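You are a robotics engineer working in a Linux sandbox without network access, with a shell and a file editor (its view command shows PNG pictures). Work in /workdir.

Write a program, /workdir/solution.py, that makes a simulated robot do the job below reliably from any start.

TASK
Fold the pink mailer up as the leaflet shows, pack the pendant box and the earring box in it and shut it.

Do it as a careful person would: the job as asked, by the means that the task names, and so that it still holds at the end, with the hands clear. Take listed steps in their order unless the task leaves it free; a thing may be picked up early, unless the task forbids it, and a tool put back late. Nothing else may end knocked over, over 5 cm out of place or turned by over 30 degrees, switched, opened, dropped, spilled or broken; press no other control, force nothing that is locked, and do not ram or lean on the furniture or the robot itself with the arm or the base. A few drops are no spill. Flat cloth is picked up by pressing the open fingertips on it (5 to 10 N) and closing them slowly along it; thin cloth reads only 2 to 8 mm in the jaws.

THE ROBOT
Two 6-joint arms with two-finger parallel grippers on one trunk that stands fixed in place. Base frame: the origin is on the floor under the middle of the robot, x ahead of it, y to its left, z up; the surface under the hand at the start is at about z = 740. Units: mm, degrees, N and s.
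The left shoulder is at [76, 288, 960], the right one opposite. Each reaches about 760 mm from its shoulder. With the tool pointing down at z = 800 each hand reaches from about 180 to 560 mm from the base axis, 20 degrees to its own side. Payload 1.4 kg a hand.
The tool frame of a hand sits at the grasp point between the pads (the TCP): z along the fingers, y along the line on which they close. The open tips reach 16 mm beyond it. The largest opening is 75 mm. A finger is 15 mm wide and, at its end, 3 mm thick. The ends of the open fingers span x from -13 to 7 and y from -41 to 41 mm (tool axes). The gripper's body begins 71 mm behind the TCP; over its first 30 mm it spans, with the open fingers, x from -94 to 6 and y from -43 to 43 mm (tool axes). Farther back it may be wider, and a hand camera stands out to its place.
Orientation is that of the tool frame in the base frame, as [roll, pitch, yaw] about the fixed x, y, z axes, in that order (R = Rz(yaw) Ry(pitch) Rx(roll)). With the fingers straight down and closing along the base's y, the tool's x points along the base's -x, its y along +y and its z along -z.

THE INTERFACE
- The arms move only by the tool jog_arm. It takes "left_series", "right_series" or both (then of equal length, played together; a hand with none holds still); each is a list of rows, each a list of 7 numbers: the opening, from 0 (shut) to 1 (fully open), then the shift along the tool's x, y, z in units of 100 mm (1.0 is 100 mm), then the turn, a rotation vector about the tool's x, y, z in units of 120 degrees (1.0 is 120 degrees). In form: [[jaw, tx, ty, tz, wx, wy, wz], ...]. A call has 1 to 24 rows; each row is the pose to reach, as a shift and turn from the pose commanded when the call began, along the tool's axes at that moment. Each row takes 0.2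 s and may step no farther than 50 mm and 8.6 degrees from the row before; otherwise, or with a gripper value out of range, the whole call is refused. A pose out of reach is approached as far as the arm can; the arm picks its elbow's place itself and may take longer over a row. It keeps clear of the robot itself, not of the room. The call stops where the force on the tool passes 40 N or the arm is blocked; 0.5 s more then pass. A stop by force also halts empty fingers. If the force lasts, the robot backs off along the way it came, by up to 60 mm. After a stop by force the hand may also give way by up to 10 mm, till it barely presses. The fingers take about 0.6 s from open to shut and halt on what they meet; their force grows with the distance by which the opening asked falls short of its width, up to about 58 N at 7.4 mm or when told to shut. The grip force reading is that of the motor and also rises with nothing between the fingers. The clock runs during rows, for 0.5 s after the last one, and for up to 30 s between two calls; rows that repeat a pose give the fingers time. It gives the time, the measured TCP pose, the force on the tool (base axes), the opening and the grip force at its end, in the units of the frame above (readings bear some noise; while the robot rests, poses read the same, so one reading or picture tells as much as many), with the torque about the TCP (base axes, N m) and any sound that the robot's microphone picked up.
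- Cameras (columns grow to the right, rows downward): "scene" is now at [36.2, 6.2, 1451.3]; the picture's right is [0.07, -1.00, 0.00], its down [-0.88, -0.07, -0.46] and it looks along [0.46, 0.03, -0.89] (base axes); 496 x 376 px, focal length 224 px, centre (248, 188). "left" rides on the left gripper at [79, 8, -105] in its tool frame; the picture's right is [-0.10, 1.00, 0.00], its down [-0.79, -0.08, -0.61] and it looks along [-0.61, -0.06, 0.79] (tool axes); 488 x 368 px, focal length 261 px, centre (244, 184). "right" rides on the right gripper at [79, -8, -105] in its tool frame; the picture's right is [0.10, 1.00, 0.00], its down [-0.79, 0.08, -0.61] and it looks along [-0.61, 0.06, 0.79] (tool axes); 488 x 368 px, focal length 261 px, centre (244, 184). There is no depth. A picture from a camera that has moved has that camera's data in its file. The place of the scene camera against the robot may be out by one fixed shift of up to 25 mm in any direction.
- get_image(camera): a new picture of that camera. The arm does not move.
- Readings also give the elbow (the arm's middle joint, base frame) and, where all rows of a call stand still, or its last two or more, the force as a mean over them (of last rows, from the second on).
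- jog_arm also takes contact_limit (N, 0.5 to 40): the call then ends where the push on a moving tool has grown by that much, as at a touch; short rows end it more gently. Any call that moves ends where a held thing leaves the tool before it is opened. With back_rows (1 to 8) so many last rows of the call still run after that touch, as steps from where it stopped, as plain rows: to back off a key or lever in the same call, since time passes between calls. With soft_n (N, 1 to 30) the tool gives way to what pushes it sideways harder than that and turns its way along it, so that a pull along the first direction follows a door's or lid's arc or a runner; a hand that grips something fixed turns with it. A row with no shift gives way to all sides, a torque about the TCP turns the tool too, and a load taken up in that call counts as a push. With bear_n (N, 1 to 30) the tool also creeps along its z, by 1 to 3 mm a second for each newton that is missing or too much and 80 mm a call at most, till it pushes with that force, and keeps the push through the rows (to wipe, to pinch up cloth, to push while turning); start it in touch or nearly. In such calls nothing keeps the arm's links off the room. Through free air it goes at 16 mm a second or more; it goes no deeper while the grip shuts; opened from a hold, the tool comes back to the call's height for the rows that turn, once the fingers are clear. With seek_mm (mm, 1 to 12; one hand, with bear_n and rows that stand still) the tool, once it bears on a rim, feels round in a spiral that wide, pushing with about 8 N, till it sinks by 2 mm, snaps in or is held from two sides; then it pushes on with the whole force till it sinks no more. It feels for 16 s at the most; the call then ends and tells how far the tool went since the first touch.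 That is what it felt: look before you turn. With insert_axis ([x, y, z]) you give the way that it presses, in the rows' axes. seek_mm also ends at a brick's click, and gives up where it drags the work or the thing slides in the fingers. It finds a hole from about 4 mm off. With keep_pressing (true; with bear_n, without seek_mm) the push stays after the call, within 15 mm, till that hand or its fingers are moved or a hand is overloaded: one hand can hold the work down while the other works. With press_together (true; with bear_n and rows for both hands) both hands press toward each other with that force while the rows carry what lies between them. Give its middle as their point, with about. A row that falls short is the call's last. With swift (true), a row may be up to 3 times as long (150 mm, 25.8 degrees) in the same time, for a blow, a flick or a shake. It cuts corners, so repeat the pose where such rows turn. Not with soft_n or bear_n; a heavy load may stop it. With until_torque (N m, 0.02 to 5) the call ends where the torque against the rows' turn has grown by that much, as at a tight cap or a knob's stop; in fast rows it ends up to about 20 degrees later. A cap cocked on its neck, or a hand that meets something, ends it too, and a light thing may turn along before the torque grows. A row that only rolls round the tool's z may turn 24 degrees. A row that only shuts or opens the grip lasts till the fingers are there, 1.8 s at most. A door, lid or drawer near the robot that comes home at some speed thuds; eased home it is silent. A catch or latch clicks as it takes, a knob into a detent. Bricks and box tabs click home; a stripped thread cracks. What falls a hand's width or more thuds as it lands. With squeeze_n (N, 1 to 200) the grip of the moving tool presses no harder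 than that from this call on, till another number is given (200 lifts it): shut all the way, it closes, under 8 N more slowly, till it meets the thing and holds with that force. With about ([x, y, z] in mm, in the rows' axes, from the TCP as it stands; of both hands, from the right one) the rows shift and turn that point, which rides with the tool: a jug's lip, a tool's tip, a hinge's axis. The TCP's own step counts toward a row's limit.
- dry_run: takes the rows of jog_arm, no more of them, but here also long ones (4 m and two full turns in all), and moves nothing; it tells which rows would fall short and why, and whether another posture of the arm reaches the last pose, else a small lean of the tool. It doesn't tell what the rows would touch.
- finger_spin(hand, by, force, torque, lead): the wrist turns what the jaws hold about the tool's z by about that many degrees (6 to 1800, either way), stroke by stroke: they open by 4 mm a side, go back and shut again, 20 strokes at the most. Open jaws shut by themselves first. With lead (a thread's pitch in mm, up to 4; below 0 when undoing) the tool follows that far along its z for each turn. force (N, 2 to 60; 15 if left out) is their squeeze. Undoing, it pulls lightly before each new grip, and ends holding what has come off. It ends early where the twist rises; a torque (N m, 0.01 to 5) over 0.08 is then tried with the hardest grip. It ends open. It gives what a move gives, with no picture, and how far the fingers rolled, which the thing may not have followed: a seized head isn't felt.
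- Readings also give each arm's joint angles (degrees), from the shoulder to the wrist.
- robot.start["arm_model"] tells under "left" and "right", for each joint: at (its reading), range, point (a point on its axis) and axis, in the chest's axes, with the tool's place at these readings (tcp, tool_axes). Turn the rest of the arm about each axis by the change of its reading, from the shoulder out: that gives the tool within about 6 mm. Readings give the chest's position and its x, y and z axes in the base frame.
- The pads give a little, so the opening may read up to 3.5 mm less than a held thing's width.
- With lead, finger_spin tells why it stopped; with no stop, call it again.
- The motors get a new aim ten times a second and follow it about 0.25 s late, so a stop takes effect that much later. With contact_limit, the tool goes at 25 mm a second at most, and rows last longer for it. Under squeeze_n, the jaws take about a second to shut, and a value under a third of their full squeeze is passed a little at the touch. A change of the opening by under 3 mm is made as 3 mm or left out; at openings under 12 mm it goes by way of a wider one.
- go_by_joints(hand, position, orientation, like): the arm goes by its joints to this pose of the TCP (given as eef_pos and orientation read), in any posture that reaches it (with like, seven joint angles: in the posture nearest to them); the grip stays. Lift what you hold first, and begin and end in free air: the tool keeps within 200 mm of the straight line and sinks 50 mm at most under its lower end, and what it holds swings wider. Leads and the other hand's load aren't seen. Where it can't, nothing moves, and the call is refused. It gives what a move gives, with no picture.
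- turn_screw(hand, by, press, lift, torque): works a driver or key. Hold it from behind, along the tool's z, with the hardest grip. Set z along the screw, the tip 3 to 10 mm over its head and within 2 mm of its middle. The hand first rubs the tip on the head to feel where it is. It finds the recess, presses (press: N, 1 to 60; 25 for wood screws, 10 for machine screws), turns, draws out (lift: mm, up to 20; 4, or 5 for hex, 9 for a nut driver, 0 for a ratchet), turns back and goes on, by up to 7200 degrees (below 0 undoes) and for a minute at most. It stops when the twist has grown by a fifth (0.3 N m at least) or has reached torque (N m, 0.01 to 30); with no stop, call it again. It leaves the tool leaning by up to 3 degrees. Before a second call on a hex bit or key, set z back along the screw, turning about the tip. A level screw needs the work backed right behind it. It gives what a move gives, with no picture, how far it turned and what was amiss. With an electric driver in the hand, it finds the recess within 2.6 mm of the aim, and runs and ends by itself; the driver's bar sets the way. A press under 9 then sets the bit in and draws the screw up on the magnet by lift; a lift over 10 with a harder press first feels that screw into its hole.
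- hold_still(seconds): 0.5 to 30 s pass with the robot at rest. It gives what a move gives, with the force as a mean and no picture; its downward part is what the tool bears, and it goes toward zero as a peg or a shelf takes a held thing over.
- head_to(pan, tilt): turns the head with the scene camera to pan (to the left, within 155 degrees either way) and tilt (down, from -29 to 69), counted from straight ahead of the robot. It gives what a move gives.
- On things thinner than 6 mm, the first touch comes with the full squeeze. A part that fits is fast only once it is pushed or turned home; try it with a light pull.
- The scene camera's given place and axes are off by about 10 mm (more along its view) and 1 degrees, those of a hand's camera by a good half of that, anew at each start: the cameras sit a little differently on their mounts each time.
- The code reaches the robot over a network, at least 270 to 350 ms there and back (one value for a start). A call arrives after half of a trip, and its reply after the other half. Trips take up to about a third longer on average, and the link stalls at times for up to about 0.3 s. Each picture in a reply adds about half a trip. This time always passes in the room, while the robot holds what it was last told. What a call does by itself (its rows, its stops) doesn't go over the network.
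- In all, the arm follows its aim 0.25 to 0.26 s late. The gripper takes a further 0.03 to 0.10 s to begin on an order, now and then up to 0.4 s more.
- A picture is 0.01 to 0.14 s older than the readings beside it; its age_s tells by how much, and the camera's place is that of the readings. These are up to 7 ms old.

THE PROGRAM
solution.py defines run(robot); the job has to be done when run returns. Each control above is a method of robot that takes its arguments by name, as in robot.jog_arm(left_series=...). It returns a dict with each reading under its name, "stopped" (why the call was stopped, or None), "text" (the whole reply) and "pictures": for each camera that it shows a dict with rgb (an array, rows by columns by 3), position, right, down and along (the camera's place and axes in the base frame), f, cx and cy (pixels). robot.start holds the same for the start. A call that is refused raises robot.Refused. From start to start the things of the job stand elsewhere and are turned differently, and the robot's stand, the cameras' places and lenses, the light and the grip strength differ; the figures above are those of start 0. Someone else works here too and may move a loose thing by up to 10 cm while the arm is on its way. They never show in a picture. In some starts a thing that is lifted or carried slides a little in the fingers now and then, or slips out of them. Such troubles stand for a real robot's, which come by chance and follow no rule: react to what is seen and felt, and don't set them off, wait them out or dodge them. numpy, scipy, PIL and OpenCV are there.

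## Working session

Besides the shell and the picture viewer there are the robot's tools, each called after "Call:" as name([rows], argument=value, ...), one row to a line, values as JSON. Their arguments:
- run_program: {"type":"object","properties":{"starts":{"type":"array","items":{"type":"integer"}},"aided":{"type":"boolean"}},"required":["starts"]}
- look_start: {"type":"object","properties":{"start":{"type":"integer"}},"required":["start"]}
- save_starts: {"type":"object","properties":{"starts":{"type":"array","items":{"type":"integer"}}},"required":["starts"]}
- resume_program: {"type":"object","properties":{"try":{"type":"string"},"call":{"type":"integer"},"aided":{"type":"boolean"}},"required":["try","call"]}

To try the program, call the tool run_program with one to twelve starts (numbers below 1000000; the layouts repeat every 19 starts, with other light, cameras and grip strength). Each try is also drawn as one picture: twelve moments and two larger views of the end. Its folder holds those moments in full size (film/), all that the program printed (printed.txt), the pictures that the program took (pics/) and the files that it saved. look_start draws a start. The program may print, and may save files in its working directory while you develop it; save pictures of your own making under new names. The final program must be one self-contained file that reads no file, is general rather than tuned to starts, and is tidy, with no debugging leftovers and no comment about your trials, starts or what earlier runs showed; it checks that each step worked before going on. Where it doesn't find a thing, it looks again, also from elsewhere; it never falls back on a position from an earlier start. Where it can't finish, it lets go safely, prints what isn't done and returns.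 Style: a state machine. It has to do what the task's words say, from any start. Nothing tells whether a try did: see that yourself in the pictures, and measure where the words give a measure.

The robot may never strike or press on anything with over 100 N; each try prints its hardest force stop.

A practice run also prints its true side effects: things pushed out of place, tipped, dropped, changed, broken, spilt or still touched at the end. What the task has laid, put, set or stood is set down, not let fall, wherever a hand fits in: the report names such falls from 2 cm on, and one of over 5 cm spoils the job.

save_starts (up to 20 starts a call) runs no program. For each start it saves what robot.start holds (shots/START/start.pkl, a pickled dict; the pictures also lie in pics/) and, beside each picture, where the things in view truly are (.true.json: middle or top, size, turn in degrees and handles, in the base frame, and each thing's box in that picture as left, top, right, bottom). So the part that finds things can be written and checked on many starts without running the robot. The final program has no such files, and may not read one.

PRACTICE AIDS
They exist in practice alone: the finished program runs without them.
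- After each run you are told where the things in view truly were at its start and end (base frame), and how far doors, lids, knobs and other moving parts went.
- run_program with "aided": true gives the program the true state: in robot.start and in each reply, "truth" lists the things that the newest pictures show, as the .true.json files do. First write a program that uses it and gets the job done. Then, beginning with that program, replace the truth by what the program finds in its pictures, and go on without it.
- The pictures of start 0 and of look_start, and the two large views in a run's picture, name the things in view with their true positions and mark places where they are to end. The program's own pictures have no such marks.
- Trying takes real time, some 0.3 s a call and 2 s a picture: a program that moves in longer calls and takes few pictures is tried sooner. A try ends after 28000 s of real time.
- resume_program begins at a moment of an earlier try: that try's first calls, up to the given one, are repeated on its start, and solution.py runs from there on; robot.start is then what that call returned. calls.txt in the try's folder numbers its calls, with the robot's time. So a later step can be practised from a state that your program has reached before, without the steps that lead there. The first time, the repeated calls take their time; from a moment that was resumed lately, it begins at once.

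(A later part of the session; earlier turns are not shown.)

```bash
cd /workdir && ls runs | tail -5 && wc -l src/*.py && cat src/j_pack.py && cat src/f_watch.py
```

```text
129_start36
129_start37
129_start38
129_start39
129_start40
   106 src/a_geom.py
   224 src/b_arm.py
   122 src/c_mailer.py
   390 src/d_sight.py
   289 src/e_motion.py
   249 src/f_watch.py
   152 src/g_strokes.py
   184 src/h_holds.py
   297 src/i_folds.py
   127 src/j_pack.py
   298 src/k_job.py
     2 src/z_run.py
  2440 total
# ---------------------------------------------------------------- packing

SLOTS = {"pendant box": (6, 30), "earring box": (6, -32.5)}  # where the boxes go, in the mailer's frame
OVER_SLOT = (-26, 0, 115)  # from where a box is brought in, clear of the open lid
BOX_SQUEEZE = 20


class Packing(Folds):
    """Finds the boxes, and lays them in the mailer."""

    def __init__(self, robot):
        super().__init__(robot)
        self.packed = set()
        self.cargo = None  # the hand that carries a box, the box's name, and the aims at which it is taken and put

    def floor_at(self, point):
        if (np.abs(self.mailer.local(point)[:2]) < (HALF_LENGTH, HALF_WIDTH)).all():
            return CARD
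        return SIZES["board"][2] if "board" in self.blocks and self.blocks["board"].bears(point) else 0

    def pick_out(self, view, block, reach):
        """Notes the box, if the view shows it within `reach` mm of this place."""
        block, score = find_block(view, block, reach)
        if score > 1.1:
            self.note(find_block(view, replace(block, floor=self.floor_at(block.centre)), 12)[0])
        return score > 1.1

    def look_down(self, hand, block, reach):
        arm = self.arms[hand]
        postures = self.viewpoints(hand, block.centre, (200, 260, 320), POSES[::2])
        sight = arm.camera(postures)[0] - block.centre
        slant = atan2(norm(sight[:, :2]), sight[:, 2])
        self.swing(hand, postures[np.argmin(np.maximum(slant, 10) + norm((postures - arm.q) * EFFORT) / 15)], arm.jaw)
        return self.pick_out(self.view(hand), block, reach)

    def find_box(self, hand, name):
        """Looks for a box where it was last seen, in the mailer, and then all over the table."""
        if name in self.blocks and self.look_down(hand, self.blocks[name], 120):
            return
        if self.look_down(hand, Block(name, self.mailer.x, self.mailer.y, 0, CARD), 80):
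            return
        self.park(hand)
        for pan, tilt in HEAD_POSES[1:] + HEAD_POSES[:1]:
            self.robot.head_to(pan=pan, tilt=tilt)
            if self.pick_out(self.view("scene"), Block(name, 420, 0, 0, 0), 380) and self.look_down(hand, self.blocks[name], 60):
                return
        raise Trouble(f"the {name} is nowhere in sight")

    def in_its_slot(self, name):
        block = self.blocks[name]
        corners = self.mailer.local(Mailer(block.x, block.y, block.yaw).world(block.face(0, 100)))
        return norm(corners.mean(0)[:2] - SLOTS[name]) < 20 and (np.abs(corners[:, :2]) < (HALF_LENGTH, 80)).all()

    def plan_box(self, hand, block):
        """Aims over the box, at the box and at its slot, with the hand leaning alike at all of them."""
        (width, length, _), options = SIZES[block.name], []
        centre = self.mailer.local(block.centre) * [1, 1, 0] + (block.floor + 3.5) * EZ
        for yaw, lean in itertools.product(range(90, 450, 90 if width == length else 180), (20, 26, 32, 38, 44)):
            axes, spin = tool(180, lean, 180), turn((block.yaw + yaw - self.mailer.yaw) * EZ)
            put = Aim(vec(*SLOTS[block.name], CARD + 3.5) - 5 * EX, axes, width + 4, point=corner(axes, -EZ) * EX)
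            take = Aim(centre - 5 * spin[:, 0], spin @ axes, OPEN, point=put.point)
            over = take.moved(85 * EZ) if block.floor == CARD else take.moved(22 * EZ).drawn_back(32)
            options.append([over, take, put.moved(OVER_SLOT), put.moved(80 * EZ), put])
        things = self.things
        self.things = {name: thing for name, thing in things.items() if name not in (block.name, "board")}
        try:
            over, take, *_, put = self.best(hand, options)
        finally:
            self.things = things
        return over, take, put

    def take_box(self, hand, name):
        self.find_box(hand, name)
        if self.in_its_slot(name):
            return self.packed.add(name)
        block = self.blocks[name]
        over, take, put = self.plan_box(hand, block)
        self.travel(hand, over)
        if not self.pick_out(self.view(hand), block, 20) or norm(self.blocks[name].centre - block.centre) > 8:
            raise Trouble(f"the {name} is not where it was")
        take = take.moved((self.blocks[name].centre - block.centre) @ self.mailer.axes * [1, 1, 0])
        self.move(**{hand: [take.moved(22 * EZ)]})
        self.settle(hand, 1.5)
        self.move(step=6, **{hand: [take]})
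        self.settle(hand, 1.5)
        self.grip(hand, 0, BOX_SQUEEZE)
        self.cargo, self.arms[hand].load = (hand, name, take.tip(self.mailer), put), 50
        self.things.pop(name, None)
        self.check_cargo()
        self.move(step=8, **{hand: [take.moved(22 * EZ, jaw=0), replace(over, jaw=0)]})
        self.check_cargo()

    def check_cargo(self):
        hand, name = self.cargo[:2]
        if abs(self.arms[hand].opening - SIZES[name][0] + 1) > 4:
            self.cargo, self.arms[hand].load = None, 0
            self.grip(hand, OPEN)
            raise Trouble(f"the {name} is not in the jaws")

    def put_box(self, hand):
        _, name, _, put = self.cargo
        held = replace(put, jaw=0)
        self.travel(hand, held.moved(OVER_SLOT))
        self.check_cargo()
        self.move(**{hand: [held.moved(80 * EZ)]})
        self.glance(hand)
        self.move(**{hand: [held.moved(80 * EZ)]})
        self.settle(hand, 1.5)
        self.check_cargo()
        self.move(step=8, **{hand: [held.moved(8 * EZ)]})
        self.settle(hand, 1.5)
        self.move(least=3, **{hand: [held.pushing(-2 * EZ)]})
        self.cargo, self.arms[hand].load = None, 0
        self.note(Block(name, *self.mailer.world(vec(*SLOTS[name], 0))[:2], self.mailer.yaw + 90, CARD))
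        self.grip(hand, put.jaw + 2)
        self.move(step=8, **{hand: [put.moved(80 * EZ, jaw=put.jaw + 2)]})

    def put_box_back(self):
        hand, _, (tip, axes), _ = self.cargo
        aim = Aim(self.mailer.local(tip), self.mailer.axes.T @ axes)
        self.travel(hand, aim.moved(70 * EZ))
        self.move(step=8, **{hand: [aim]})
        self.cargo, self.arms[hand].load = None, 0
        self.grip(hand, OPEN)
        self.move(**{hand: [aim.moved(50 * EZ, jaw=OPEN)]})


# ---------------------------------------------------------------- looking

LEANS = [(0, 0)] + list(itertools.product((12, 24, 36, 46, 55, 64), range(0, 360, 20)))
POSES = np.array([tool(camera, *lean) for camera in range(0, 360, 15) for lean in LEANS])
GAZE = vec(-sin(20), 0, cos(20))            # a hand's camera sees best along this way, past the fingertips
EFFORT = np.array([2, 1.5, 1.5, 1, 1, .6])  # how much a degree of each joint counts
HEAD_POSES = [(10, 62), (-25, 58), (40, 58), (10, 45)]
HAND_DOUBT, SCENE_DOUBT = (1, .25), (3, .2)  # of a calibrated camera's place, in mm and degrees
CALIBRATION_VIEWS = 11


def corner(axes, way):
    """The point of the shut fingertips that leads when they move that way."""
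    lead = np.clip(np.einsum("...i,...ij->...j", way, axes) / .15, -1, 1)
    return vec(1.75 + 6.25 * lead[..., 0], 2 * lead[..., 1], 0)


class Watch(Motion):
    """Keeps the models of the cameras, the mailer and the other things true to the pictures."""

    def __init__(self, robot):
        super().__init__(robot)
        self.balances, self.blocks, self.front_edge = {}, {}, None
        self.scene_error = np.zeros(3), np.eye(3)
        self.fixed = set()  # creases that are locked at a right angle

    def blockers(self, camera, q=None):
        """The parts of the robot that may block a camera's sight; of its own arm, the hand at the readings q."""
        parts = [part for arm in self.arms.values() if arm.hand != camera for part in arm.blockers(arm.q, arm.opening)]
        return parts + (self.arms[camera].blockers(q, self.arms[camera].opening)[:3] if camera in SIDE else [])

    def view(self, camera, doubt=None):
        picture = self.robot.get_image(camera=camera)["pictures"][camera]
        if camera not in self.balances:
            self.balances[camera] = colour_balance(picture)
        if camera in SIDE:
            q = self.arms[camera].q
            pose, blockers, doubt = self.arms[camera].camera(q), self.blockers(camera, q), doubt or HAND_DOUBT
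        else:
            (place, axes), (shift, twist) = given_pose(picture), self.scene_error
            pose, blockers, doubt = (place + shift, axes @ twist), self.blockers(camera), doubt or SCENE_DOUBT
        return View(picture, *pose, blockers, doubt, self.balances[camera], self.things.get("leaflet"))

    def viewpoints(self, hand, target, distances, poses):
        """Postures in free air in which the hand's camera faces a point from one of these distances."""
        arm = self.arms[hand]
        postures = np.concatenate([arm.posture(target - poses @ (arm.mount[0] + distance * GAZE - TIP), poses)
                                   for distance in distances])
        postures = postures[joint_margin(postures) > 10]
        if len(postures):
            room = np.minimum(self.room(hand, postures, arm.jaw, self.obstacles(hand)[::2]),
                              self.apart(hand, postures, arm.jaw) - 40)
            postures = postures[room > np.clip(np.sort(room)[-40:][0], 25, 45)]
        if not len(postures):
            raise Crowded(f"the {hand} hand finds no place to look from")
        return postures

    def camera_at(self, hand, q):
        return Camera(self.robot.start["pictures"][hand], *self.arms[hand].camera(q), self.blockers(hand, q))

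    # -- the table

    def survey(self):
        """Finds the flat blank, the leaflet, the board, the boxes and the table's edge with the scene camera."""
        self.mailer = None
        for hand in SIDE:
            self.park(hand)
        for pan, tilt in HEAD_POSES:
            self.robot.head_to(pan=pan, tilt=tilt)
            self.balances.clear()
            view = self.view("scene", (.01, .01))
            mailer, score = find_mailer(view, Mailer(400, 100, 0), 280, 180)
            if score > .6:
                self.mailer, _ = refine(mailer, [view], {"place": 10, "yaw": 3}, (15, 8))
                return self.note_things(view)
        raise Trouble("the mailer is nowhere in sight")

    def note_things(self, view):
        self.front_edge = find_front_edge(view)
        leaflet, score = find_leaflet(view, self.mailer)
        if score > 1:
            self.things["leaflet"] = leaflet
        for name in SIZES:
            block, score = find_block(view, Block(name, 400, -150, 0, 0 if name == "board" else SIZES["board"][2]), 330)
            if score > .7:
                self.note(block)

    def note(self, block):
        self.blocks[block.name], self.things[block.name] = block, block.outline()
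        if block.floor == CARD:
            del self.things[block.name]

    # -- the cameras' and arms' errors

    def calibrate(self):
        """Looks at the flat blank from many sides and touches it with either hand, and fits the arms' errors."""
        sightings, touches = ({hand: [] for hand in SIDE} for _ in range(2))
        before = self.view("scene")
        for hand, arm in self.arms.items():
            self.grip(hand, 0)
            postures = self.viewpoints(hand, self.mailer.world((50, 0, 0)), (210, 300), POSES[::5])
            apart = 1e4 - 1e3 * arm.frame(postures)[1][:, 2, 2] - norm(postures - arm.q)
            while len(sightings[hand]) < CALIBRATION_VIEWS and apart.max() > 0:
                q = postures[apart.argmax()]
                if self.camera_at(hand, q).edges(self.mailer).length.sum() < 750:
                    apart[apart.argmax()] = 0
                    continue
                apart = np.minimum(apart, norm((postures - q) * EFFORT))
                self.swing(hand, q, 0)
                sightings[hand] += self.sight(hand)
                self.fit_errors(sightings, touches)
            if len(sightings[hand]) < CALIBRATION_VIEWS:
                raise Trouble(f"the {hand} hand has too few views of the blank")
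            touches[hand] = [self.touch(hand, lean) for lean in (10, 45)]
            self.park(hand)
        view = self.view("scene", (20, 1))
        if self.fit_errors(sightings, touches) > 6 or np.mean(view.evidence * before.evidence < 0) > .01:
            raise Trouble("the views of the blank do not agree")
        refine(self.mailer, [view], {}, (45, 30, 20, 12, 8, 5, 4, 4))
        (shift, twist), (place, axes) = self.scene_error, view.given
        self.scene_error = shift + view.place - place, twist @ axes.T @ view.axes
        self.note_things(view)

    def sight(self, hand):
        """The readings, the camera's pose against the blank and that pose's weights, if the blank fits the picture."""
        view = self.view(hand, (15, 3))
        _, covariance = refine(self.mailer, [view], {}, (45, 30, 20, 12, 8, 5, 3, 2, 2))
        whiten = np.linalg.inv(np.linalg.cholesky(covariance[-6:, -6:] + np.diag(np.repeat([.5, .12], 3) ** 2)))
        sighting = (self.arms[hand].q, self.mailer.local(view.place), self.mailer.axes.T @ view.axes,
                    whiten @ np.kron(np.eye(2), self.mailer.axes))
        return [sighting] if view.misfit(self.mailer)[0] < .01 else []

    def touch(self, hand, lean):
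        """Touches the blank lightly. Gives the readings there, and the point of the tool that touched."""
        leans, places = (10, 25, 35, 45, 55), list(itertools.product((-40, 0, 40), range(-180, 181, 60)))
        aims = [Aim(vec(*place, CARD), axes, point=corner(axes, -EZ)) for place in places
                for axes in (self.mailer.axes.T @ tool(180, angle, 125 * SIDE[hand]) for angle in leans)]
        postures = np.array([self.posture(hand, aim) for aim in aims])
        room = np.minimum(3 * joint_margin(postures), self.arms[hand].clearance(postures, 0, ROBOT_BODY)[1])
        aim = aims[np.argmax(np.minimum(room, 50) - np.tile(np.abs(np.subtract(leans, lean)), len(places)) / 2)]
        self.travel(hand, aim.moved(30 * EZ))
        self.move(step=5, least=3, **{hand: [aim.moved(3 * EZ), aim.moved(-3 * EZ, force=-2.5 * EZ)]})
        touched = self.arms[hand].strained(), TIP + aim.point
        self.move(**{hand: [aim.moved(35 * EZ)]})
        return touched

    def fit_errors(self, sightings, touches):
        """Fits both arms' errors and the blank's pose to the sightings and touches. Gives the worst miss, in sigmas."""
        pose = np.array([self.mailer.x, self.mailer.y, self.mailer.yaw])

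        def misses(x):
            mailer, found = Mailer(*x[:3]), [(x[:3] - pose) / [40, 40, 4], x[3:] / np.tile(ERROR_SIZES, 2)]
            for arm, errors in zip(self.arms.values(), x[3:].reshape(2, -1)):
                if sightings[arm.hand]:
                    q, places, axes, whiten = map(np.array, zip(*sightings[arm.hand]))
                    place, turns = arm.camera(q, errors)
                    off = np.c_[places - mailer.local(place), rotvec(axes @ turns.transpose(0, 2, 1) @ mailer.axes)]
                    found.append(np.einsum("nij,nj->ni", whiten, off).ravel())
                if touches[arm.hand]:
                    q, points = map(np.array, zip(*touches[arm.hand]))
                    tcp, axes = arm.frame(q, errors)
                    found.append((tcp[:, 2] + dot(axes[:, 2], points) - TABLE - CARD) / .4)
            return np.concatenate(found)

        fit = least_squares(misses, np.r_[pose, *(arm.errors for arm in self.arms.values())], loss="soft_l1", f_scale=2)
        self.mailer = Mailer(*fit.x[:3])
        for arm, errors in zip(self.arms.values(), fit.x[3:].reshape(2, -1)):
            arm.errors = errors
        return np.abs(fit.fun).max()

    # -- the mailer, as it is folded

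    def relocate(self):
        """Looks for the mailer anew with the scene camera, if it is not where it is thought to be."""
        view = self.view("scene")
        share, _ = view.misfit(self.mailer)
        if share > .02:
            mailer, _ = refine(find_mailer(view, self.mailer, 140, 45)[0], [view], {"place": 10, "yaw": 3}, (12, 8, 5))
            if view.misfit(mailer)[0] < min(.7 * share, .04):
                self.mailer = mailer

    def glance(self, hand):
        """Just before a touch, trims the mailer's pose to what the hand's camera sees."""
        view = self.view(hand)
        mailer, _ = refine(self.mailer, [view], {"place": 2.5, "yaw": .8})
        share, area = view.misfit(mailer)
        if share > .015:
            moved, _ = refine(self.mailer, [view], {"place": 7, "yaw": 2.5}, (16, 10, 6, 4, 2.5, 2))
            if view.misfit(moved)[0] < share / 2:
                mailer, (share, area) = moved, view.misfit(moved)
        if share * area > 800 and share > .05 or norm(mailer.origin - self.mailer.origin) > 14:
            raise Trouble("the mailer is not where it was")
        self.mailer = mailer

    def viewpoint(self, hand, creases, known, views):
        """A new posture, near if possible, in which the hand's camera adds most to what is known of the pose and creases."""
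        arm, count = self.arms[hand], 3 + len(CREASES)
        panels = [name for crease in creases for name in riders(crease)[:3]] or PANELS
        postures = self.viewpoints(hand, self.mailer.outline(panels)[:, :3].mean(0), (180, 270, 360), POSES[::4])
        efforts = norm((postures - arm.q) * EFFORT)
        for view in views:
            efforts += 500 * (norm(arm.camera(postures)[0] - view.place) < 90)
        order = efforts.argsort()

        def cost(k):
            camera = self.camera_at(hand, postures[k])
            e = camera.edges(self.mailer)
            rows = np.c_[camera.slopes(self.mailer, e)] / (2.5 * e.noise[:, None])
            weights = rows.T @ rows + block_diag(np.linalg.inv(known), np.diag(np.repeat(HAND_DOUBT, 3) ** -2.0))
            return norm(vagueness(np.linalg.inv(weights)[:count, :count], creases)) + efforts[k] / 250

        return postures[min(order[np.unique(np.int32(np.linspace(0, 1, 70) ** 2 * (len(order) - 1)))], key=cost)]

    def look(self, hand, unsure):
        """Finds the mailer's pose, and each unsure crease's angle within its range, from up to three viewpoints."""
        count, views = 3 + len(CREASES), []
        unsure = {name: unsure[name] for name in CREASES if name in unsure and not name.endswith("top")}
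        doubt = {name: 2.5 for name, fold in self.mailer.folds.items()
                 if (abs(fold) > 3 or name == "lid") and name not in self.fixed and not name.endswith("top")}
        doubt.update(dict.fromkeys(unsure, 8), place=8, yaw=2.5)
        known = np.diag(doubts(doubt) ** 2)

        def fit(*reaches):
            mailer, covariance = refine(self.mailer, views, doubt, reaches)
            vague = [name for name, sigma in zip(CREASES, np.diag(covariance)[3:] ** .5) if sigma > 1.5 and name not in unsure]
            self.mailer = mailer.folded({name: self.mailer.folds[name] for name in vague})
            return covariance[:count, :count]

        while len(views) < 2 * bool(unsure) or len(views) < 3 and vagueness(known, unsure).max() > 1:
            self.swing(hand, self.viewpoint(hand, unsure, known, views), self.arms[hand].jaw)
            views.append(self.view(hand))
            fit(16, 10, 6, 4)
            for name, limits in unsure.items():
                inner = name.replace("outer", "inner")
                if inner != name and inner in unsure:
                    self.mailer = sweep(self.mailer, views, {name: limits, inner: unsure[inner]})
                    limits = self.mailer.folds[name] - 8, min(self.mailer.folds[name] + 8, 91)
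                self.mailer = sweep(self.mailer, views, {name: limits})
            known = fit(6, 4, 2.5, 2)
        if any(share > .04 and share * area > 500 for share, area in (view.misfit(self.mailer) for view in views)):
            raise Trouble("the mailer does not look as expected")


def vagueness(covariance, creases):
    """How unsure the mailer's pose and these creases are, against what will do."""
    sigma = np.diag(covariance) ** .5
    return np.r_[sigma[:3] / [1.6, 1.6, .7], [sigma[3 + CREASES.index(name)] / 1.8 for name in creases]]
```

```bash
cd /workdir && cat src/d_sight.py
```

```text
# ---------------------------------------------------------------- pictures

WOOD = np.array([.19, 0, -.30])  # log of the table's red and blue against its green, in neutral light
PINK = np.array([.33, 0, .02])   # the same of the card
NAMES = list(PANELS)
MAP_CORNER = np.array([-120, -225])


def panel_map():
    """A raster of the flat blank, a cell a millimetre, that holds each panel's number."""
    cells = np.full((450, 405), -1, np.int16)
    for k, panel in enumerate(PANELS.values()):
        cv2.fillPoly(cells, [np.round((panel.outline - MAP_CORNER) * 8).astype(np.int32)], k, shift=3)
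    return cells


def rim_samples():
    """Points along every panel's rim: panel number, place, outward normal, and whether the card is cut there."""
    samples = []
    for k, (name, panel) in enumerate(PANELS.items()):
        hinges = [p for n, p in PANELS.items() if p.parent == name or n == name != "base"]
        for a, b in zip(vec(*panel.outline.T, 0), np.roll(vec(*panel.outline.T, 0), -1, 0)):
            ends, normal = line(a, b, 4), np.cross(b - a, EZ) / norm(b - a)
            samples += [(k, p, normal, all(abs((p - h.hinge) @ h.outward) > .1 for h in hinges))
                        for p in (ends[1:] + ends[:-1]) / 2]
    return map(np.array, zip(*samples))


def riders(name):
    """The panels that move when a crease folds."""
    return [name] + [rider for child in PANELS if PANELS[child].parent == name for rider in riders(child)]


PANEL_MAP = panel_map()
RIM_PANEL, RIM_POINT, RIM_NORMAL, RIM_CUT = rim_samples()
RIDES = {name: np.isin(NAMES, riders(name)) for name in PANELS}


def hits(poses, eye, targets):
    """For each panel and target, the share of the way from the eye at which the line of sight meets it (or inf)."""
    axes, shifts = poses
    start, ways = np.einsum("pi,pij->pj", eye - shifts, axes)[:, None], (targets - eye) @ axes
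    share = (CARD / 2 - start[..., 2]) / np.where(ways[..., 2] == 0, 1e-9, ways[..., 2])
    cell = np.clip(start[..., :2] + share[..., None] * ways[..., :2] - MAP_CORNER + .5, 0, [404, 449]).astype(int)
    met = (PANEL_MAP[cell[..., 1], cell[..., 0]] == np.arange(len(axes))[:, None]) & (share > 0)
    return np.where(met, share, np.inf)


def disc(size):
    return cv2.getStructuringElement(cv2.MORPH_ELLIPSE, (size, size))


def colour_balance(picture):
    """A camera's colour cast and the gain that its tints need, from the wood and the card on the table."""
    camera = Camera(picture, *given_pose(picture))
    pixels, _ = camera.project(sheet(vec(250, -150, TABLE), 330 * EX, 600 * EY, 6))
    soft = cv2.GaussianBlur(picture["rgb"].astype(np.float32), (0, 0), 1.5) + 2
    colours = np.column_stack([camera.sample(channel, pixels) for channel in cv2.split(soft)])
    colours = colours[(colours.min(1) > 30) & (colours[:, 0] > 80)]
    if len(colours) < 100:
        raise Trouble("a camera does not show the table")
    tints = np.log(colours / colours[:, 1:2])
    blue, pink = tints[:, 2], tints.sum(1)
    wood = np.median(tints[blue <= np.percentile(blue, 30)], axis=0)
    card = np.median(tints[pink >= np.percentile(pink, 80)], axis=0)
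    for _ in range(3):
        near = norm(card - wood) / 3 + .01
        wood, card = (np.median(tints[norm(tints - tint) <= max(near, norm(tints - tint).min())], axis=0)
                      for tint in (wood, card))
    gain = np.clip((PINK - WOOD).sum() / max((card - wood).sum(), .01), 1, 1.8)
    return wood - WOOD / gain, gain


class Camera:
    """A pinhole camera, and the parts of the robot that block its sight."""

    def __init__(self, picture, place, axes, blockers=()):
        self.size, self.focal = np.array(picture["rgb"].shape[1::-1]), picture["f"]
        self.centre = np.array([picture["cx"], picture["cy"]]) - .5
        self.place, self.axes = place, axes
        self.robot = self.blocked = self.hulls(blockers)

    def hulls(self, parts):
        """A mask of the hulls of these sets of balls."""
        mask = np.zeros(self.size[::-1], np.uint8)
        for part in parts:
            pixels, depth = self.project(part[:, :3])
            radius = self.focal * part[:, 3] / np.maximum(depth, 1) + 2
            ring = pixels[:, None] + radius[:, None, None] * heading(np.arange(0, 360, 45))[:, :2]
            if (depth > 25).sum() > 1:
                cv2.fillConvexPoly(mask, cv2.convexHull(ring[depth > 25].reshape(-1, 2).astype(np.int32)), 1)
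        return mask

    def project(self, points):
        local = (points - self.place) @ self.axes
        return self.centre + self.focal * local[..., :2] / np.maximum(local[..., 2:], 1), local[..., 2]

    def sample(self, image, pixels, outside=0):
        pixels = np.float32(pixels)
        flat = pixels.reshape(-1, 1, 2) if pixels.ndim < 3 else pixels
        if not pixels.size:
            return np.zeros(pixels.shape[:-1])
        return cv2.remap(image, flat, None, cv2.INTER_LINEAR, borderValue=outside).reshape(pixels.shape[:-1])

    def edges(self, mailer, panels=RIDES["base"]):
        """The rim points that the camera should see, on the face of each panel that is turned to it."""
        poses, chosen = mailer.poses(), np.flatnonzero(panels[RIM_PANEL])
        axes, shifts = (values[RIM_PANEL[chosen]] for values in poses)
        points = shifts + np.einsum("nij,nj->ni", axes, RIM_POINT[chosen])
        facing = dot(self.place - points, axes[..., 2]) > CARD / 2
        points = points + CARD * facing[:, None] * axes[..., 2]
        outward = np.einsum("nij,nj->ni", axes, RIM_NORMAL[chosen])
        pixels, depth = self.project(points)
        along = self.project(points + np.cross(outward, axes[..., 2]))[0] - pixels
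        across = along[:, ::-1] * [1, -1] / (norm(along)[:, None] + 1e-9)
        breadth = dot(self.project(points + outward)[0] - pixels, across)
        e = Edges(RIM_PANEL[chosen], RIM_CUT[chosen], points, pixels, across * np.sign(breadth)[:, None],
                  depth / self.focal, 4 * norm(along) * depth / self.focal)
        e = e[(depth > 30) & (self.sample(self.blocked, pixels, 1) == 0) & (e.length > .8)]
        beyond = e.points + (e.normals @ self.axes[:, :2].T) * np.maximum(3.5, 1.5 * e.scale)[:, None]
        own, reach = np.arange(len(NAMES))[:, None] == e.panel, norm(e.points - self.place)
        cover, backing = (reach * (np.where(own, np.inf, hits(poses, self.place, p)).min(0) - 1) for p in (e.points, beyond))
        e.free = np.isinf(backing)
        return e[(cover > -2.5) & (e.free | e.cut & (backing > 8))]

    def slopes(self, mailer, e):
        """How far (mm) each edge point moves across the picture with the mailer's pose and folds, and with the camera's."""
        points, axes = zip((mailer.origin, EZ), *(mailer.hinge(name) for name in CREASES))
        twists = np.r_[np.eye(6)[:2], np.radians(np.c_[np.cross(points, axes), axes])]
        moved = np.array([RIDES[name] for name in ["base"] * 3 + CREASES]).T[e.panel]
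        pull = np.c_[e.normals, -dot(e.normals, e.pixels - self.centre) / self.focal] @ self.axes.T
        return (np.c_[pull, np.cross(e.points, pull)] @ twists.T * moved,
                -np.c_[pull, np.radians(np.cross(e.points - self.place, pull))])


@dataclass
class Edges:
    panel: np.ndarray
    cut: np.ndarray
    points: np.ndarray
    pixels: np.ndarray
    normals: np.ndarray      # in the picture, away from the panel
    scale: np.ndarray        # mm per pixel
    length: np.ndarray       # mm across the line of sight that a point stands for
    free: np.ndarray = None  # no other card lies behind it

    @property
    def noise(self):
        return np.hypot(.5 * self.scale, np.where(self.free, .5, 1.5))

    def __getitem__(self, chosen):
        return Edges(*(None if values is None else values[chosen] for values in vars(self).values()))


class View(Camera):
    """A picture sorted by colour. `doubt` is how far its camera may be from its place, in mm and degrees.

    The balls `leaflet` outline a part of the picture in which pink need not be card.
    """

    def __init__(self, picture, place, axes, blockers, doubt, balance, leaflet=None):
        super().__init__(picture, place, axes, blockers)
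        self.leaflet = self.hulls([] if leaflet is None else [leaflet])
        self.given, self.doubt = (place, axes), np.repeat(doubt, 3)
        raw, (cast, gain) = picture["rgb"].astype(np.float32), balance
        soft = cv2.GaussianBlur(raw, (0, 0), .9)
        raw, soft = (np.float32(image * np.exp(-cast)) for image in (raw, soft))
        red, _, blue = gain * np.log((soft + 6) / (soft[..., 1:2] + 6)).transpose(2, 0, 1)
        self.bright, self.yellow = soft.max(2), red - blue
        self.purple = (blue > red - .08) & (blue > .28) & (red > .2) & (self.bright > 30)
        self.card = (red + blue > .17) & (red > .17) & (blue > -.22) & ~self.purple & (self.bright > 22)
        self.wood = (self.yellow > .3) & (blue < -.15) & ~self.card & (self.bright > 30)
        self.pale = (self.bright > 65) & ~(self.card | self.wood | self.purple)
        black = cv2.morphologyEx(np.uint8(~(self.card | self.wood | self.pale)), cv2.MORPH_OPEN, disc(7))
        self.blocked = self.robot | cv2.dilate(black, disc(5))
        self.evidence = np.float32(1.0 * self.card - (self.wood | self.pale)) * (1 - self.blocked)
        self.pink, self.shade = raw @ np.float32([gain, -2 * gain, gain]), np.log(raw.mean(2) + 15)

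    def responses(self, e, offsets):
        """How much the picture looks like the card's edge at these offsets (pixels) across each rim point."""
        strips = e.pixels[:, None] + e.normals[:, None] * offsets[:, None]
        sides = np.roll(e.normals, 1, 1)[:, None] * [1.2, -1.2]
        pink, shade = (sum(self.sample(image, strips + k * sides) for k in (-1, 0, 1)) / 3
                       for image in (self.pink, self.shade))
        fall, step = (-2 * gaussian_filter1d(values, 1.8, axis=1, order=1) for values in (pink, shade))
        inside = self.sample(self.evidence, strips - 2 * e.normals[:, None]) > 0
        outside = self.sample(self.evidence, strips + 2.5 * e.normals[:, None]) < .5
        clear = self.sample(self.blocked, strips + 1.5 * e.normals[:, None], 1) == 0
        fall = fall / (np.maximum(pink.max(1, keepdims=True), 0) + 25)
        return clear * np.where(e.free[:, None], 5 * fall * (inside & outside), np.hypot(4 * fall, 9 * step))

    def offsets(self, e, reach):
        """For each rim point, how far off (pixels) the picture's edge lies, and whether one lies within `reach` mm."""
        within = np.clip(reach / e.scale, 1.6, 45)[:, None]
        steps = spread(0, np.ceil(within.max(initial=1)) + 2, .5)
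        strength = self.responses(e, steps)
        before, peak, after = strength[:, :-2], strength[:, 1:-1], strength[:, 2:]
        merit = np.minimum(peak, .7 + .3 * peak) * (1 - .6 * np.abs(steps[1:-1]) / within)
        merit *= (peak > .35) & (peak >= before) & (peak > after) & (np.abs(steps[1:-1]) <= within)
        best = np.arange(len(merit)), merit.argmax(1)
        bend = np.minimum(before[best] - 2 * peak[best] + after[best], -1e-6)
        return steps[1:-1][best[1]] + .25 * np.clip((before[best] - after[best]) / bend, -1, 1), merit[best] > 0

    def silhouette(self, mailer):
        mask, (axes, shifts) = np.zeros(self.size[::-1], np.uint8), mailer.poses()
        for k, panel in enumerate(PANELS.values()):
            pixels, depth = self.project(shifts[k] + panel.rim @ axes[k].T)
            if (depth > 15).sum() > 2:
                cv2.fillPoly(mask, [np.int32(4 * pixels[depth > 15])], 1, shift=2)
        return mask

    def scale_at(self, point):
        return norm(point - self.place) / self.focal

    def merit(self, mailer, name):
        """How well the picture bears out this state of a crease, in mm of matching edge."""
        e = self.edges(mailer, RIDES[name])
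        found = np.minimum(self.responses(e, np.arange(-4, 4.1, .5))[:, 5:-5].max(1), 1)
        area = cv2.sumElems(self.evidence * self.silhouette(mailer))[0] * self.scale_at(mailer.origin) ** 2
        return np.sum((found - .45) * e.length) + area / 12

    def mismatch(self, mailer):
        """Masks of the model's card where the picture shows wood, of pink card that the model lacks, and of the model."""
        mask, scale = self.silhouette(mailer), self.scale_at(mailer.origin)
        rim = disc(int(3 / scale) * 2 + 3)
        wrong = (cv2.erode(mask, rim) > 0) & (self.evidence < 0) & self.wood & (self.bright > 55)
        wrong = cv2.morphologyEx(np.uint8(wrong), cv2.MORPH_OPEN, disc(5)) > 0
        _, blobs = cv2.connectedComponents(np.uint8((self.evidence > 0) & ((self.leaflet == 0) | (mask > 0))))
        missed = np.isin(blobs, np.unique(blobs[mask > 0])) & (blobs > 0) & (cv2.dilate(mask, rim) == 0)
        return wrong, missed, mask > 0

    def misfit(self, mailer):
        """The share of the mailer's picture that the model gets wrong, and that picture's area in mm²."""
        wrong, missed, mask = self.mismatch(mailer)
        seen = np.sum(mask & (self.evidence != 0)) + missed.sum()
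        return (wrong.sum() + missed.sum()) / (seen + 1), seen * self.scale_at(mailer.origin) ** 2

    def hunt(self, cues, pose, reach, swing, step=9.0):
        """The best score and pose (x, y, yaw) of a thing, for cues of (points on it, image that scores them)."""
        size, scale = max(norm(points[:, :2]).max() for points, _ in cues), self.scale_at(vec(*pose[:2], TABLE))
        for step in (step, step / 3, step / 9):
            blurred = [(points, cv2.GaussianBlur(image, (0, 0), max(1, max(3, step / 2) / scale))) for points, image in cues]
            places = vec(*np.meshgrid(spread(pose[0], reach, step), spread(pose[1], reach, step)), TABLE).reshape(-1, 1, 3)
            twist, tried = np.degrees(1.5 * step / size), []
            for yaw in spread(pose[2], swing, twist):
                scores = sum(self.sample(image, self.project(places + points @ turn(yaw * EZ).T)[0]).mean(1)
                             for points, image in blurred)
                tried.append((scores.max(), *places[scores.argmax(), 0, :2], yaw))
            (score, *pose), reach, swing = max(tried), 1.3 * step, 1.3 * twist
        return score, *pose


# ---------------------------------------------------------------- fitting the mailer to pictures

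def sweep(mailer, views, ranges):
    """The mailer with these creases at the angles, within their ranges, that the views bear out best.

    A side wall's top rolls with its inner wall.
    """
    grids = []
    for name, (low, high) in ranges.items():
        pace = np.clip(170 / norm(mailer.outline(riders(name))[:, :3] - mailer.hinge(name)[0]).max(), 1.5, 3)
        grids.append(np.arange(low, high + pace / 2, pace * (2 * len(ranges) - 1) / (1 + name.endswith("inner wall"))))

    def state(angles):
        folds = dict(zip(ranges, angles))
        return mailer.folded({**folds, **{PANELS[name].parent: folds[name] for name in folds if name.endswith("inner wall")}})

    def merit(angles):
        first = next(iter(ranges))
        change = np.abs(np.subtract(angles, [mailer.folds[name] for name in ranges])).sum()
        return sum(view.merit(state(angles), PANELS[first].parent if "inner" in first else first) for view in views) - .15 * change

    return state(max(itertools.product(*grids), key=merit))


def doubts(doubt):
    return np.array([doubt.get(key, 1e-3) for key in ("place", "place", "yaw", *CREASES)])


def refine(mailer, views, doubt, reaches=(6, 4, 2.5, 2)):
    """Fits the mailer's pose, its folds and the cameras' poses to the edges in the views.

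    `doubt` tells how far "place", "yaw" and each crease may be off. Gives the mailer and the covariance of the fit.
    """
    sigma, count = np.concatenate([doubts(doubt)] + [view.doubt for view in views]), 3 + len(CREASES)
    change = np.zeros(len(sigma))
    for view in views:
        view.place, view.axes = view.given
    for reach in reaches:
        rows, misses, noise = [], [], []
        for k, view in enumerate(views):
            e = view.edges(mailer)
            offsets, found = view.offsets(e, reach)
            e = e[found]
            by_mailer, by_camera = view.slopes(mailer, e)
            rows.append(np.c_[by_mailer, np.kron(np.eye(len(views))[k], by_camera)])
            misses.append(offsets[found] * e.scale)
            noise.append(e.noise)
        rows, misses, noise = map(np.concatenate, (rows, misses, noise))
        step, slack = np.zeros(len(sigma)), np.hypot(noise, reach / 5)
        for loose in (4, 2, 1, 1, 1):
            weights = 1 / (1 + ((misses - rows @ step) / (loose * slack)) ** 2) / (2.5 * slack) ** 2
            covariance = np.linalg.inv(rows.T * weights @ rows + np.diag(sigma ** -2.0))
            step = covariance @ (rows.T * weights @ misses - change / sigma ** 2)
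        change += step
        mailer = Mailer(*(step[:3] + [mailer.x, mailer.y, mailer.yaw]),
                        {name: mailer.folds[name] + fold for name, fold in zip(CREASES, step[3:])})
        for view, twist in zip(views, step[count:].reshape(-1, 6)):
            view.place, view.axes = view.place + twist[:3], turn(twist[3:]) @ view.axes
    return mailer, covariance


def find_mailer(view, mailer, reach, swing):
    """The pose within `reach` mm and `swing` degrees in which the mailer covers the most pink, and that share."""
    points = mailer.local(mailer.outline()[:, :3])
    score, *pose = view.hunt([(points[::len(points) // 300], view.evidence)], (mailer.x, mailer.y, mailer.yaw), reach, swing)
    return Mailer(*pose, mailer.folds), score


# ---------------------------------------------------------------- the other things on the table

LEAFLET_WIDTH, LEAFLET_HEIGHT, LEAFLET_LEAN = 425.0, 303.0, 30.0
SIZES = {"board": (110, 210, 8), "pendant box": (52, 76, 18), "earring box": (48, 48, 18)}


@dataclass
class Block:
    """The board or a box, lying `floor` mm above the table."""
    name: str
    x: float
    y: float
    yaw: float
    floor: float

    @property
    def centre(self):
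        return vec(self.x, self.y, TABLE + self.floor + SIZES[self.name][2] / 2)

    def face(self, margin, step):
        """Points on its top, in its own frame, out to `margin` beyond its sides."""
        width, length, height = np.add(SIZES[self.name], (2 * margin, 2 * margin, 0))
        return sheet(vec(-width / 2, -length / 2, self.floor + height), width * EX, length * EY, step)

    def rim(self, margin):
        points = self.face(margin, SIZES[self.name][0] / 7)
        return points[(np.abs(points[:, :2]) > points[:, :2].max(0) - 1).any(1)]

    def outline(self):
        radius = SIZES[self.name][2] / 2
        return balls(Mailer(self.x, self.y, self.yaw).world(self.face(-.7 * radius, 12)) - radius * EZ, radius)

    def bears(self, point, margin=0):
        return (np.abs(Mailer(self.x, self.y, self.yaw).local(point)[:2]) < np.divide(SIZES[self.name][:2], 2) + margin).all()


def find_block(view, block, reach):
    """The block within `reach` mm of where it is thought to be, and how well it stands out (up to 2)."""
    brown = np.clip((view.yellow - .68) / .12, -1, 1) * view.wood + view.purple + .5 * view.pale - view.card
    colour = {"board": brown, "pendant box": 2 * view.purple - 1, "earring box": 2 * view.pale - 1}[block.name]
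    colour, (width, _, height) = np.float32(colour * (view.robot == 0)), SIZES[block.name]
    cues = [(block.face(-4, width / 6), colour), (block.rim(8), -colour)]
    score, *pose = view.hunt(cues, (block.x, block.y, block.yaw), reach, 90)
    around, eye = block.rim(3), Mailer(*pose).local(view.place)
    facing = ((np.abs(around[:, :2]) > np.divide(SIZES[block.name][:2], 2)) & ((eye - around)[:, :2] * around[:, :2] > 0)).any(1)
    around[facing, 2] -= height
    _, x, y, yaw = view.hunt([(block.rim(-3), colour), (around, -colour)], pose, 12, 8, 6)
    return replace(block, x=x, y=y, yaw=wrap(yaw)), score


def find_leaflet(view, mailer):
    """Balls that outline the leaning leaflet, and how well it stands out (up to about 2)."""
    blank = cv2.dilate(view.silhouette(mailer), disc(7)) > 0
    paper = np.float32(np.where(blank, -1, 1.0 * view.pale + 2.0 * view.card - view.wood) * (view.robot == 0))
    table = np.float32(np.where(blank, 1, 1.0 * view.wood - view.pale) * (view.robot == 0))
    half, up = LEAFLET_WIDTH / 2, LEAFLET_HEIGHT * vec(sin(LEAFLET_LEAN), 0, cos(LEAFLET_LEAN))
    face = sheet(vec(0, 10 - half, 0) + .03 * up, (2 * half - 20) * EY, .6 * up, 30)
    around = np.concatenate([line((-12, -half, 0), (-12, half, 0), 20)]
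                            + [line((-12, s * (half + 15), 0), (50, s * (half + 30), 0), 8) for s in (1, -1)])
    score, *pose = view.hunt([(face, paper), (around, table)], (720, 150, 0), 400, 45, 16)
    return balls(Mailer(*pose).world(sheet(vec(10, -half, 0), 2 * half * EY, up, 25)), 12), score


def find_front_edge(view):
    """How far ahead of the robot the table begins."""
    ahead, across = np.arange(120.0, 460, 2), np.arange(-100.0, 400, 10)
    top = view.sample(np.float32(view.wood | view.card), view.project(vec(*np.meshgrid(ahead, across), TABLE))[0])
    return ahead[np.cumsum(top.mean(0) - .5).argmin()] + 6
```

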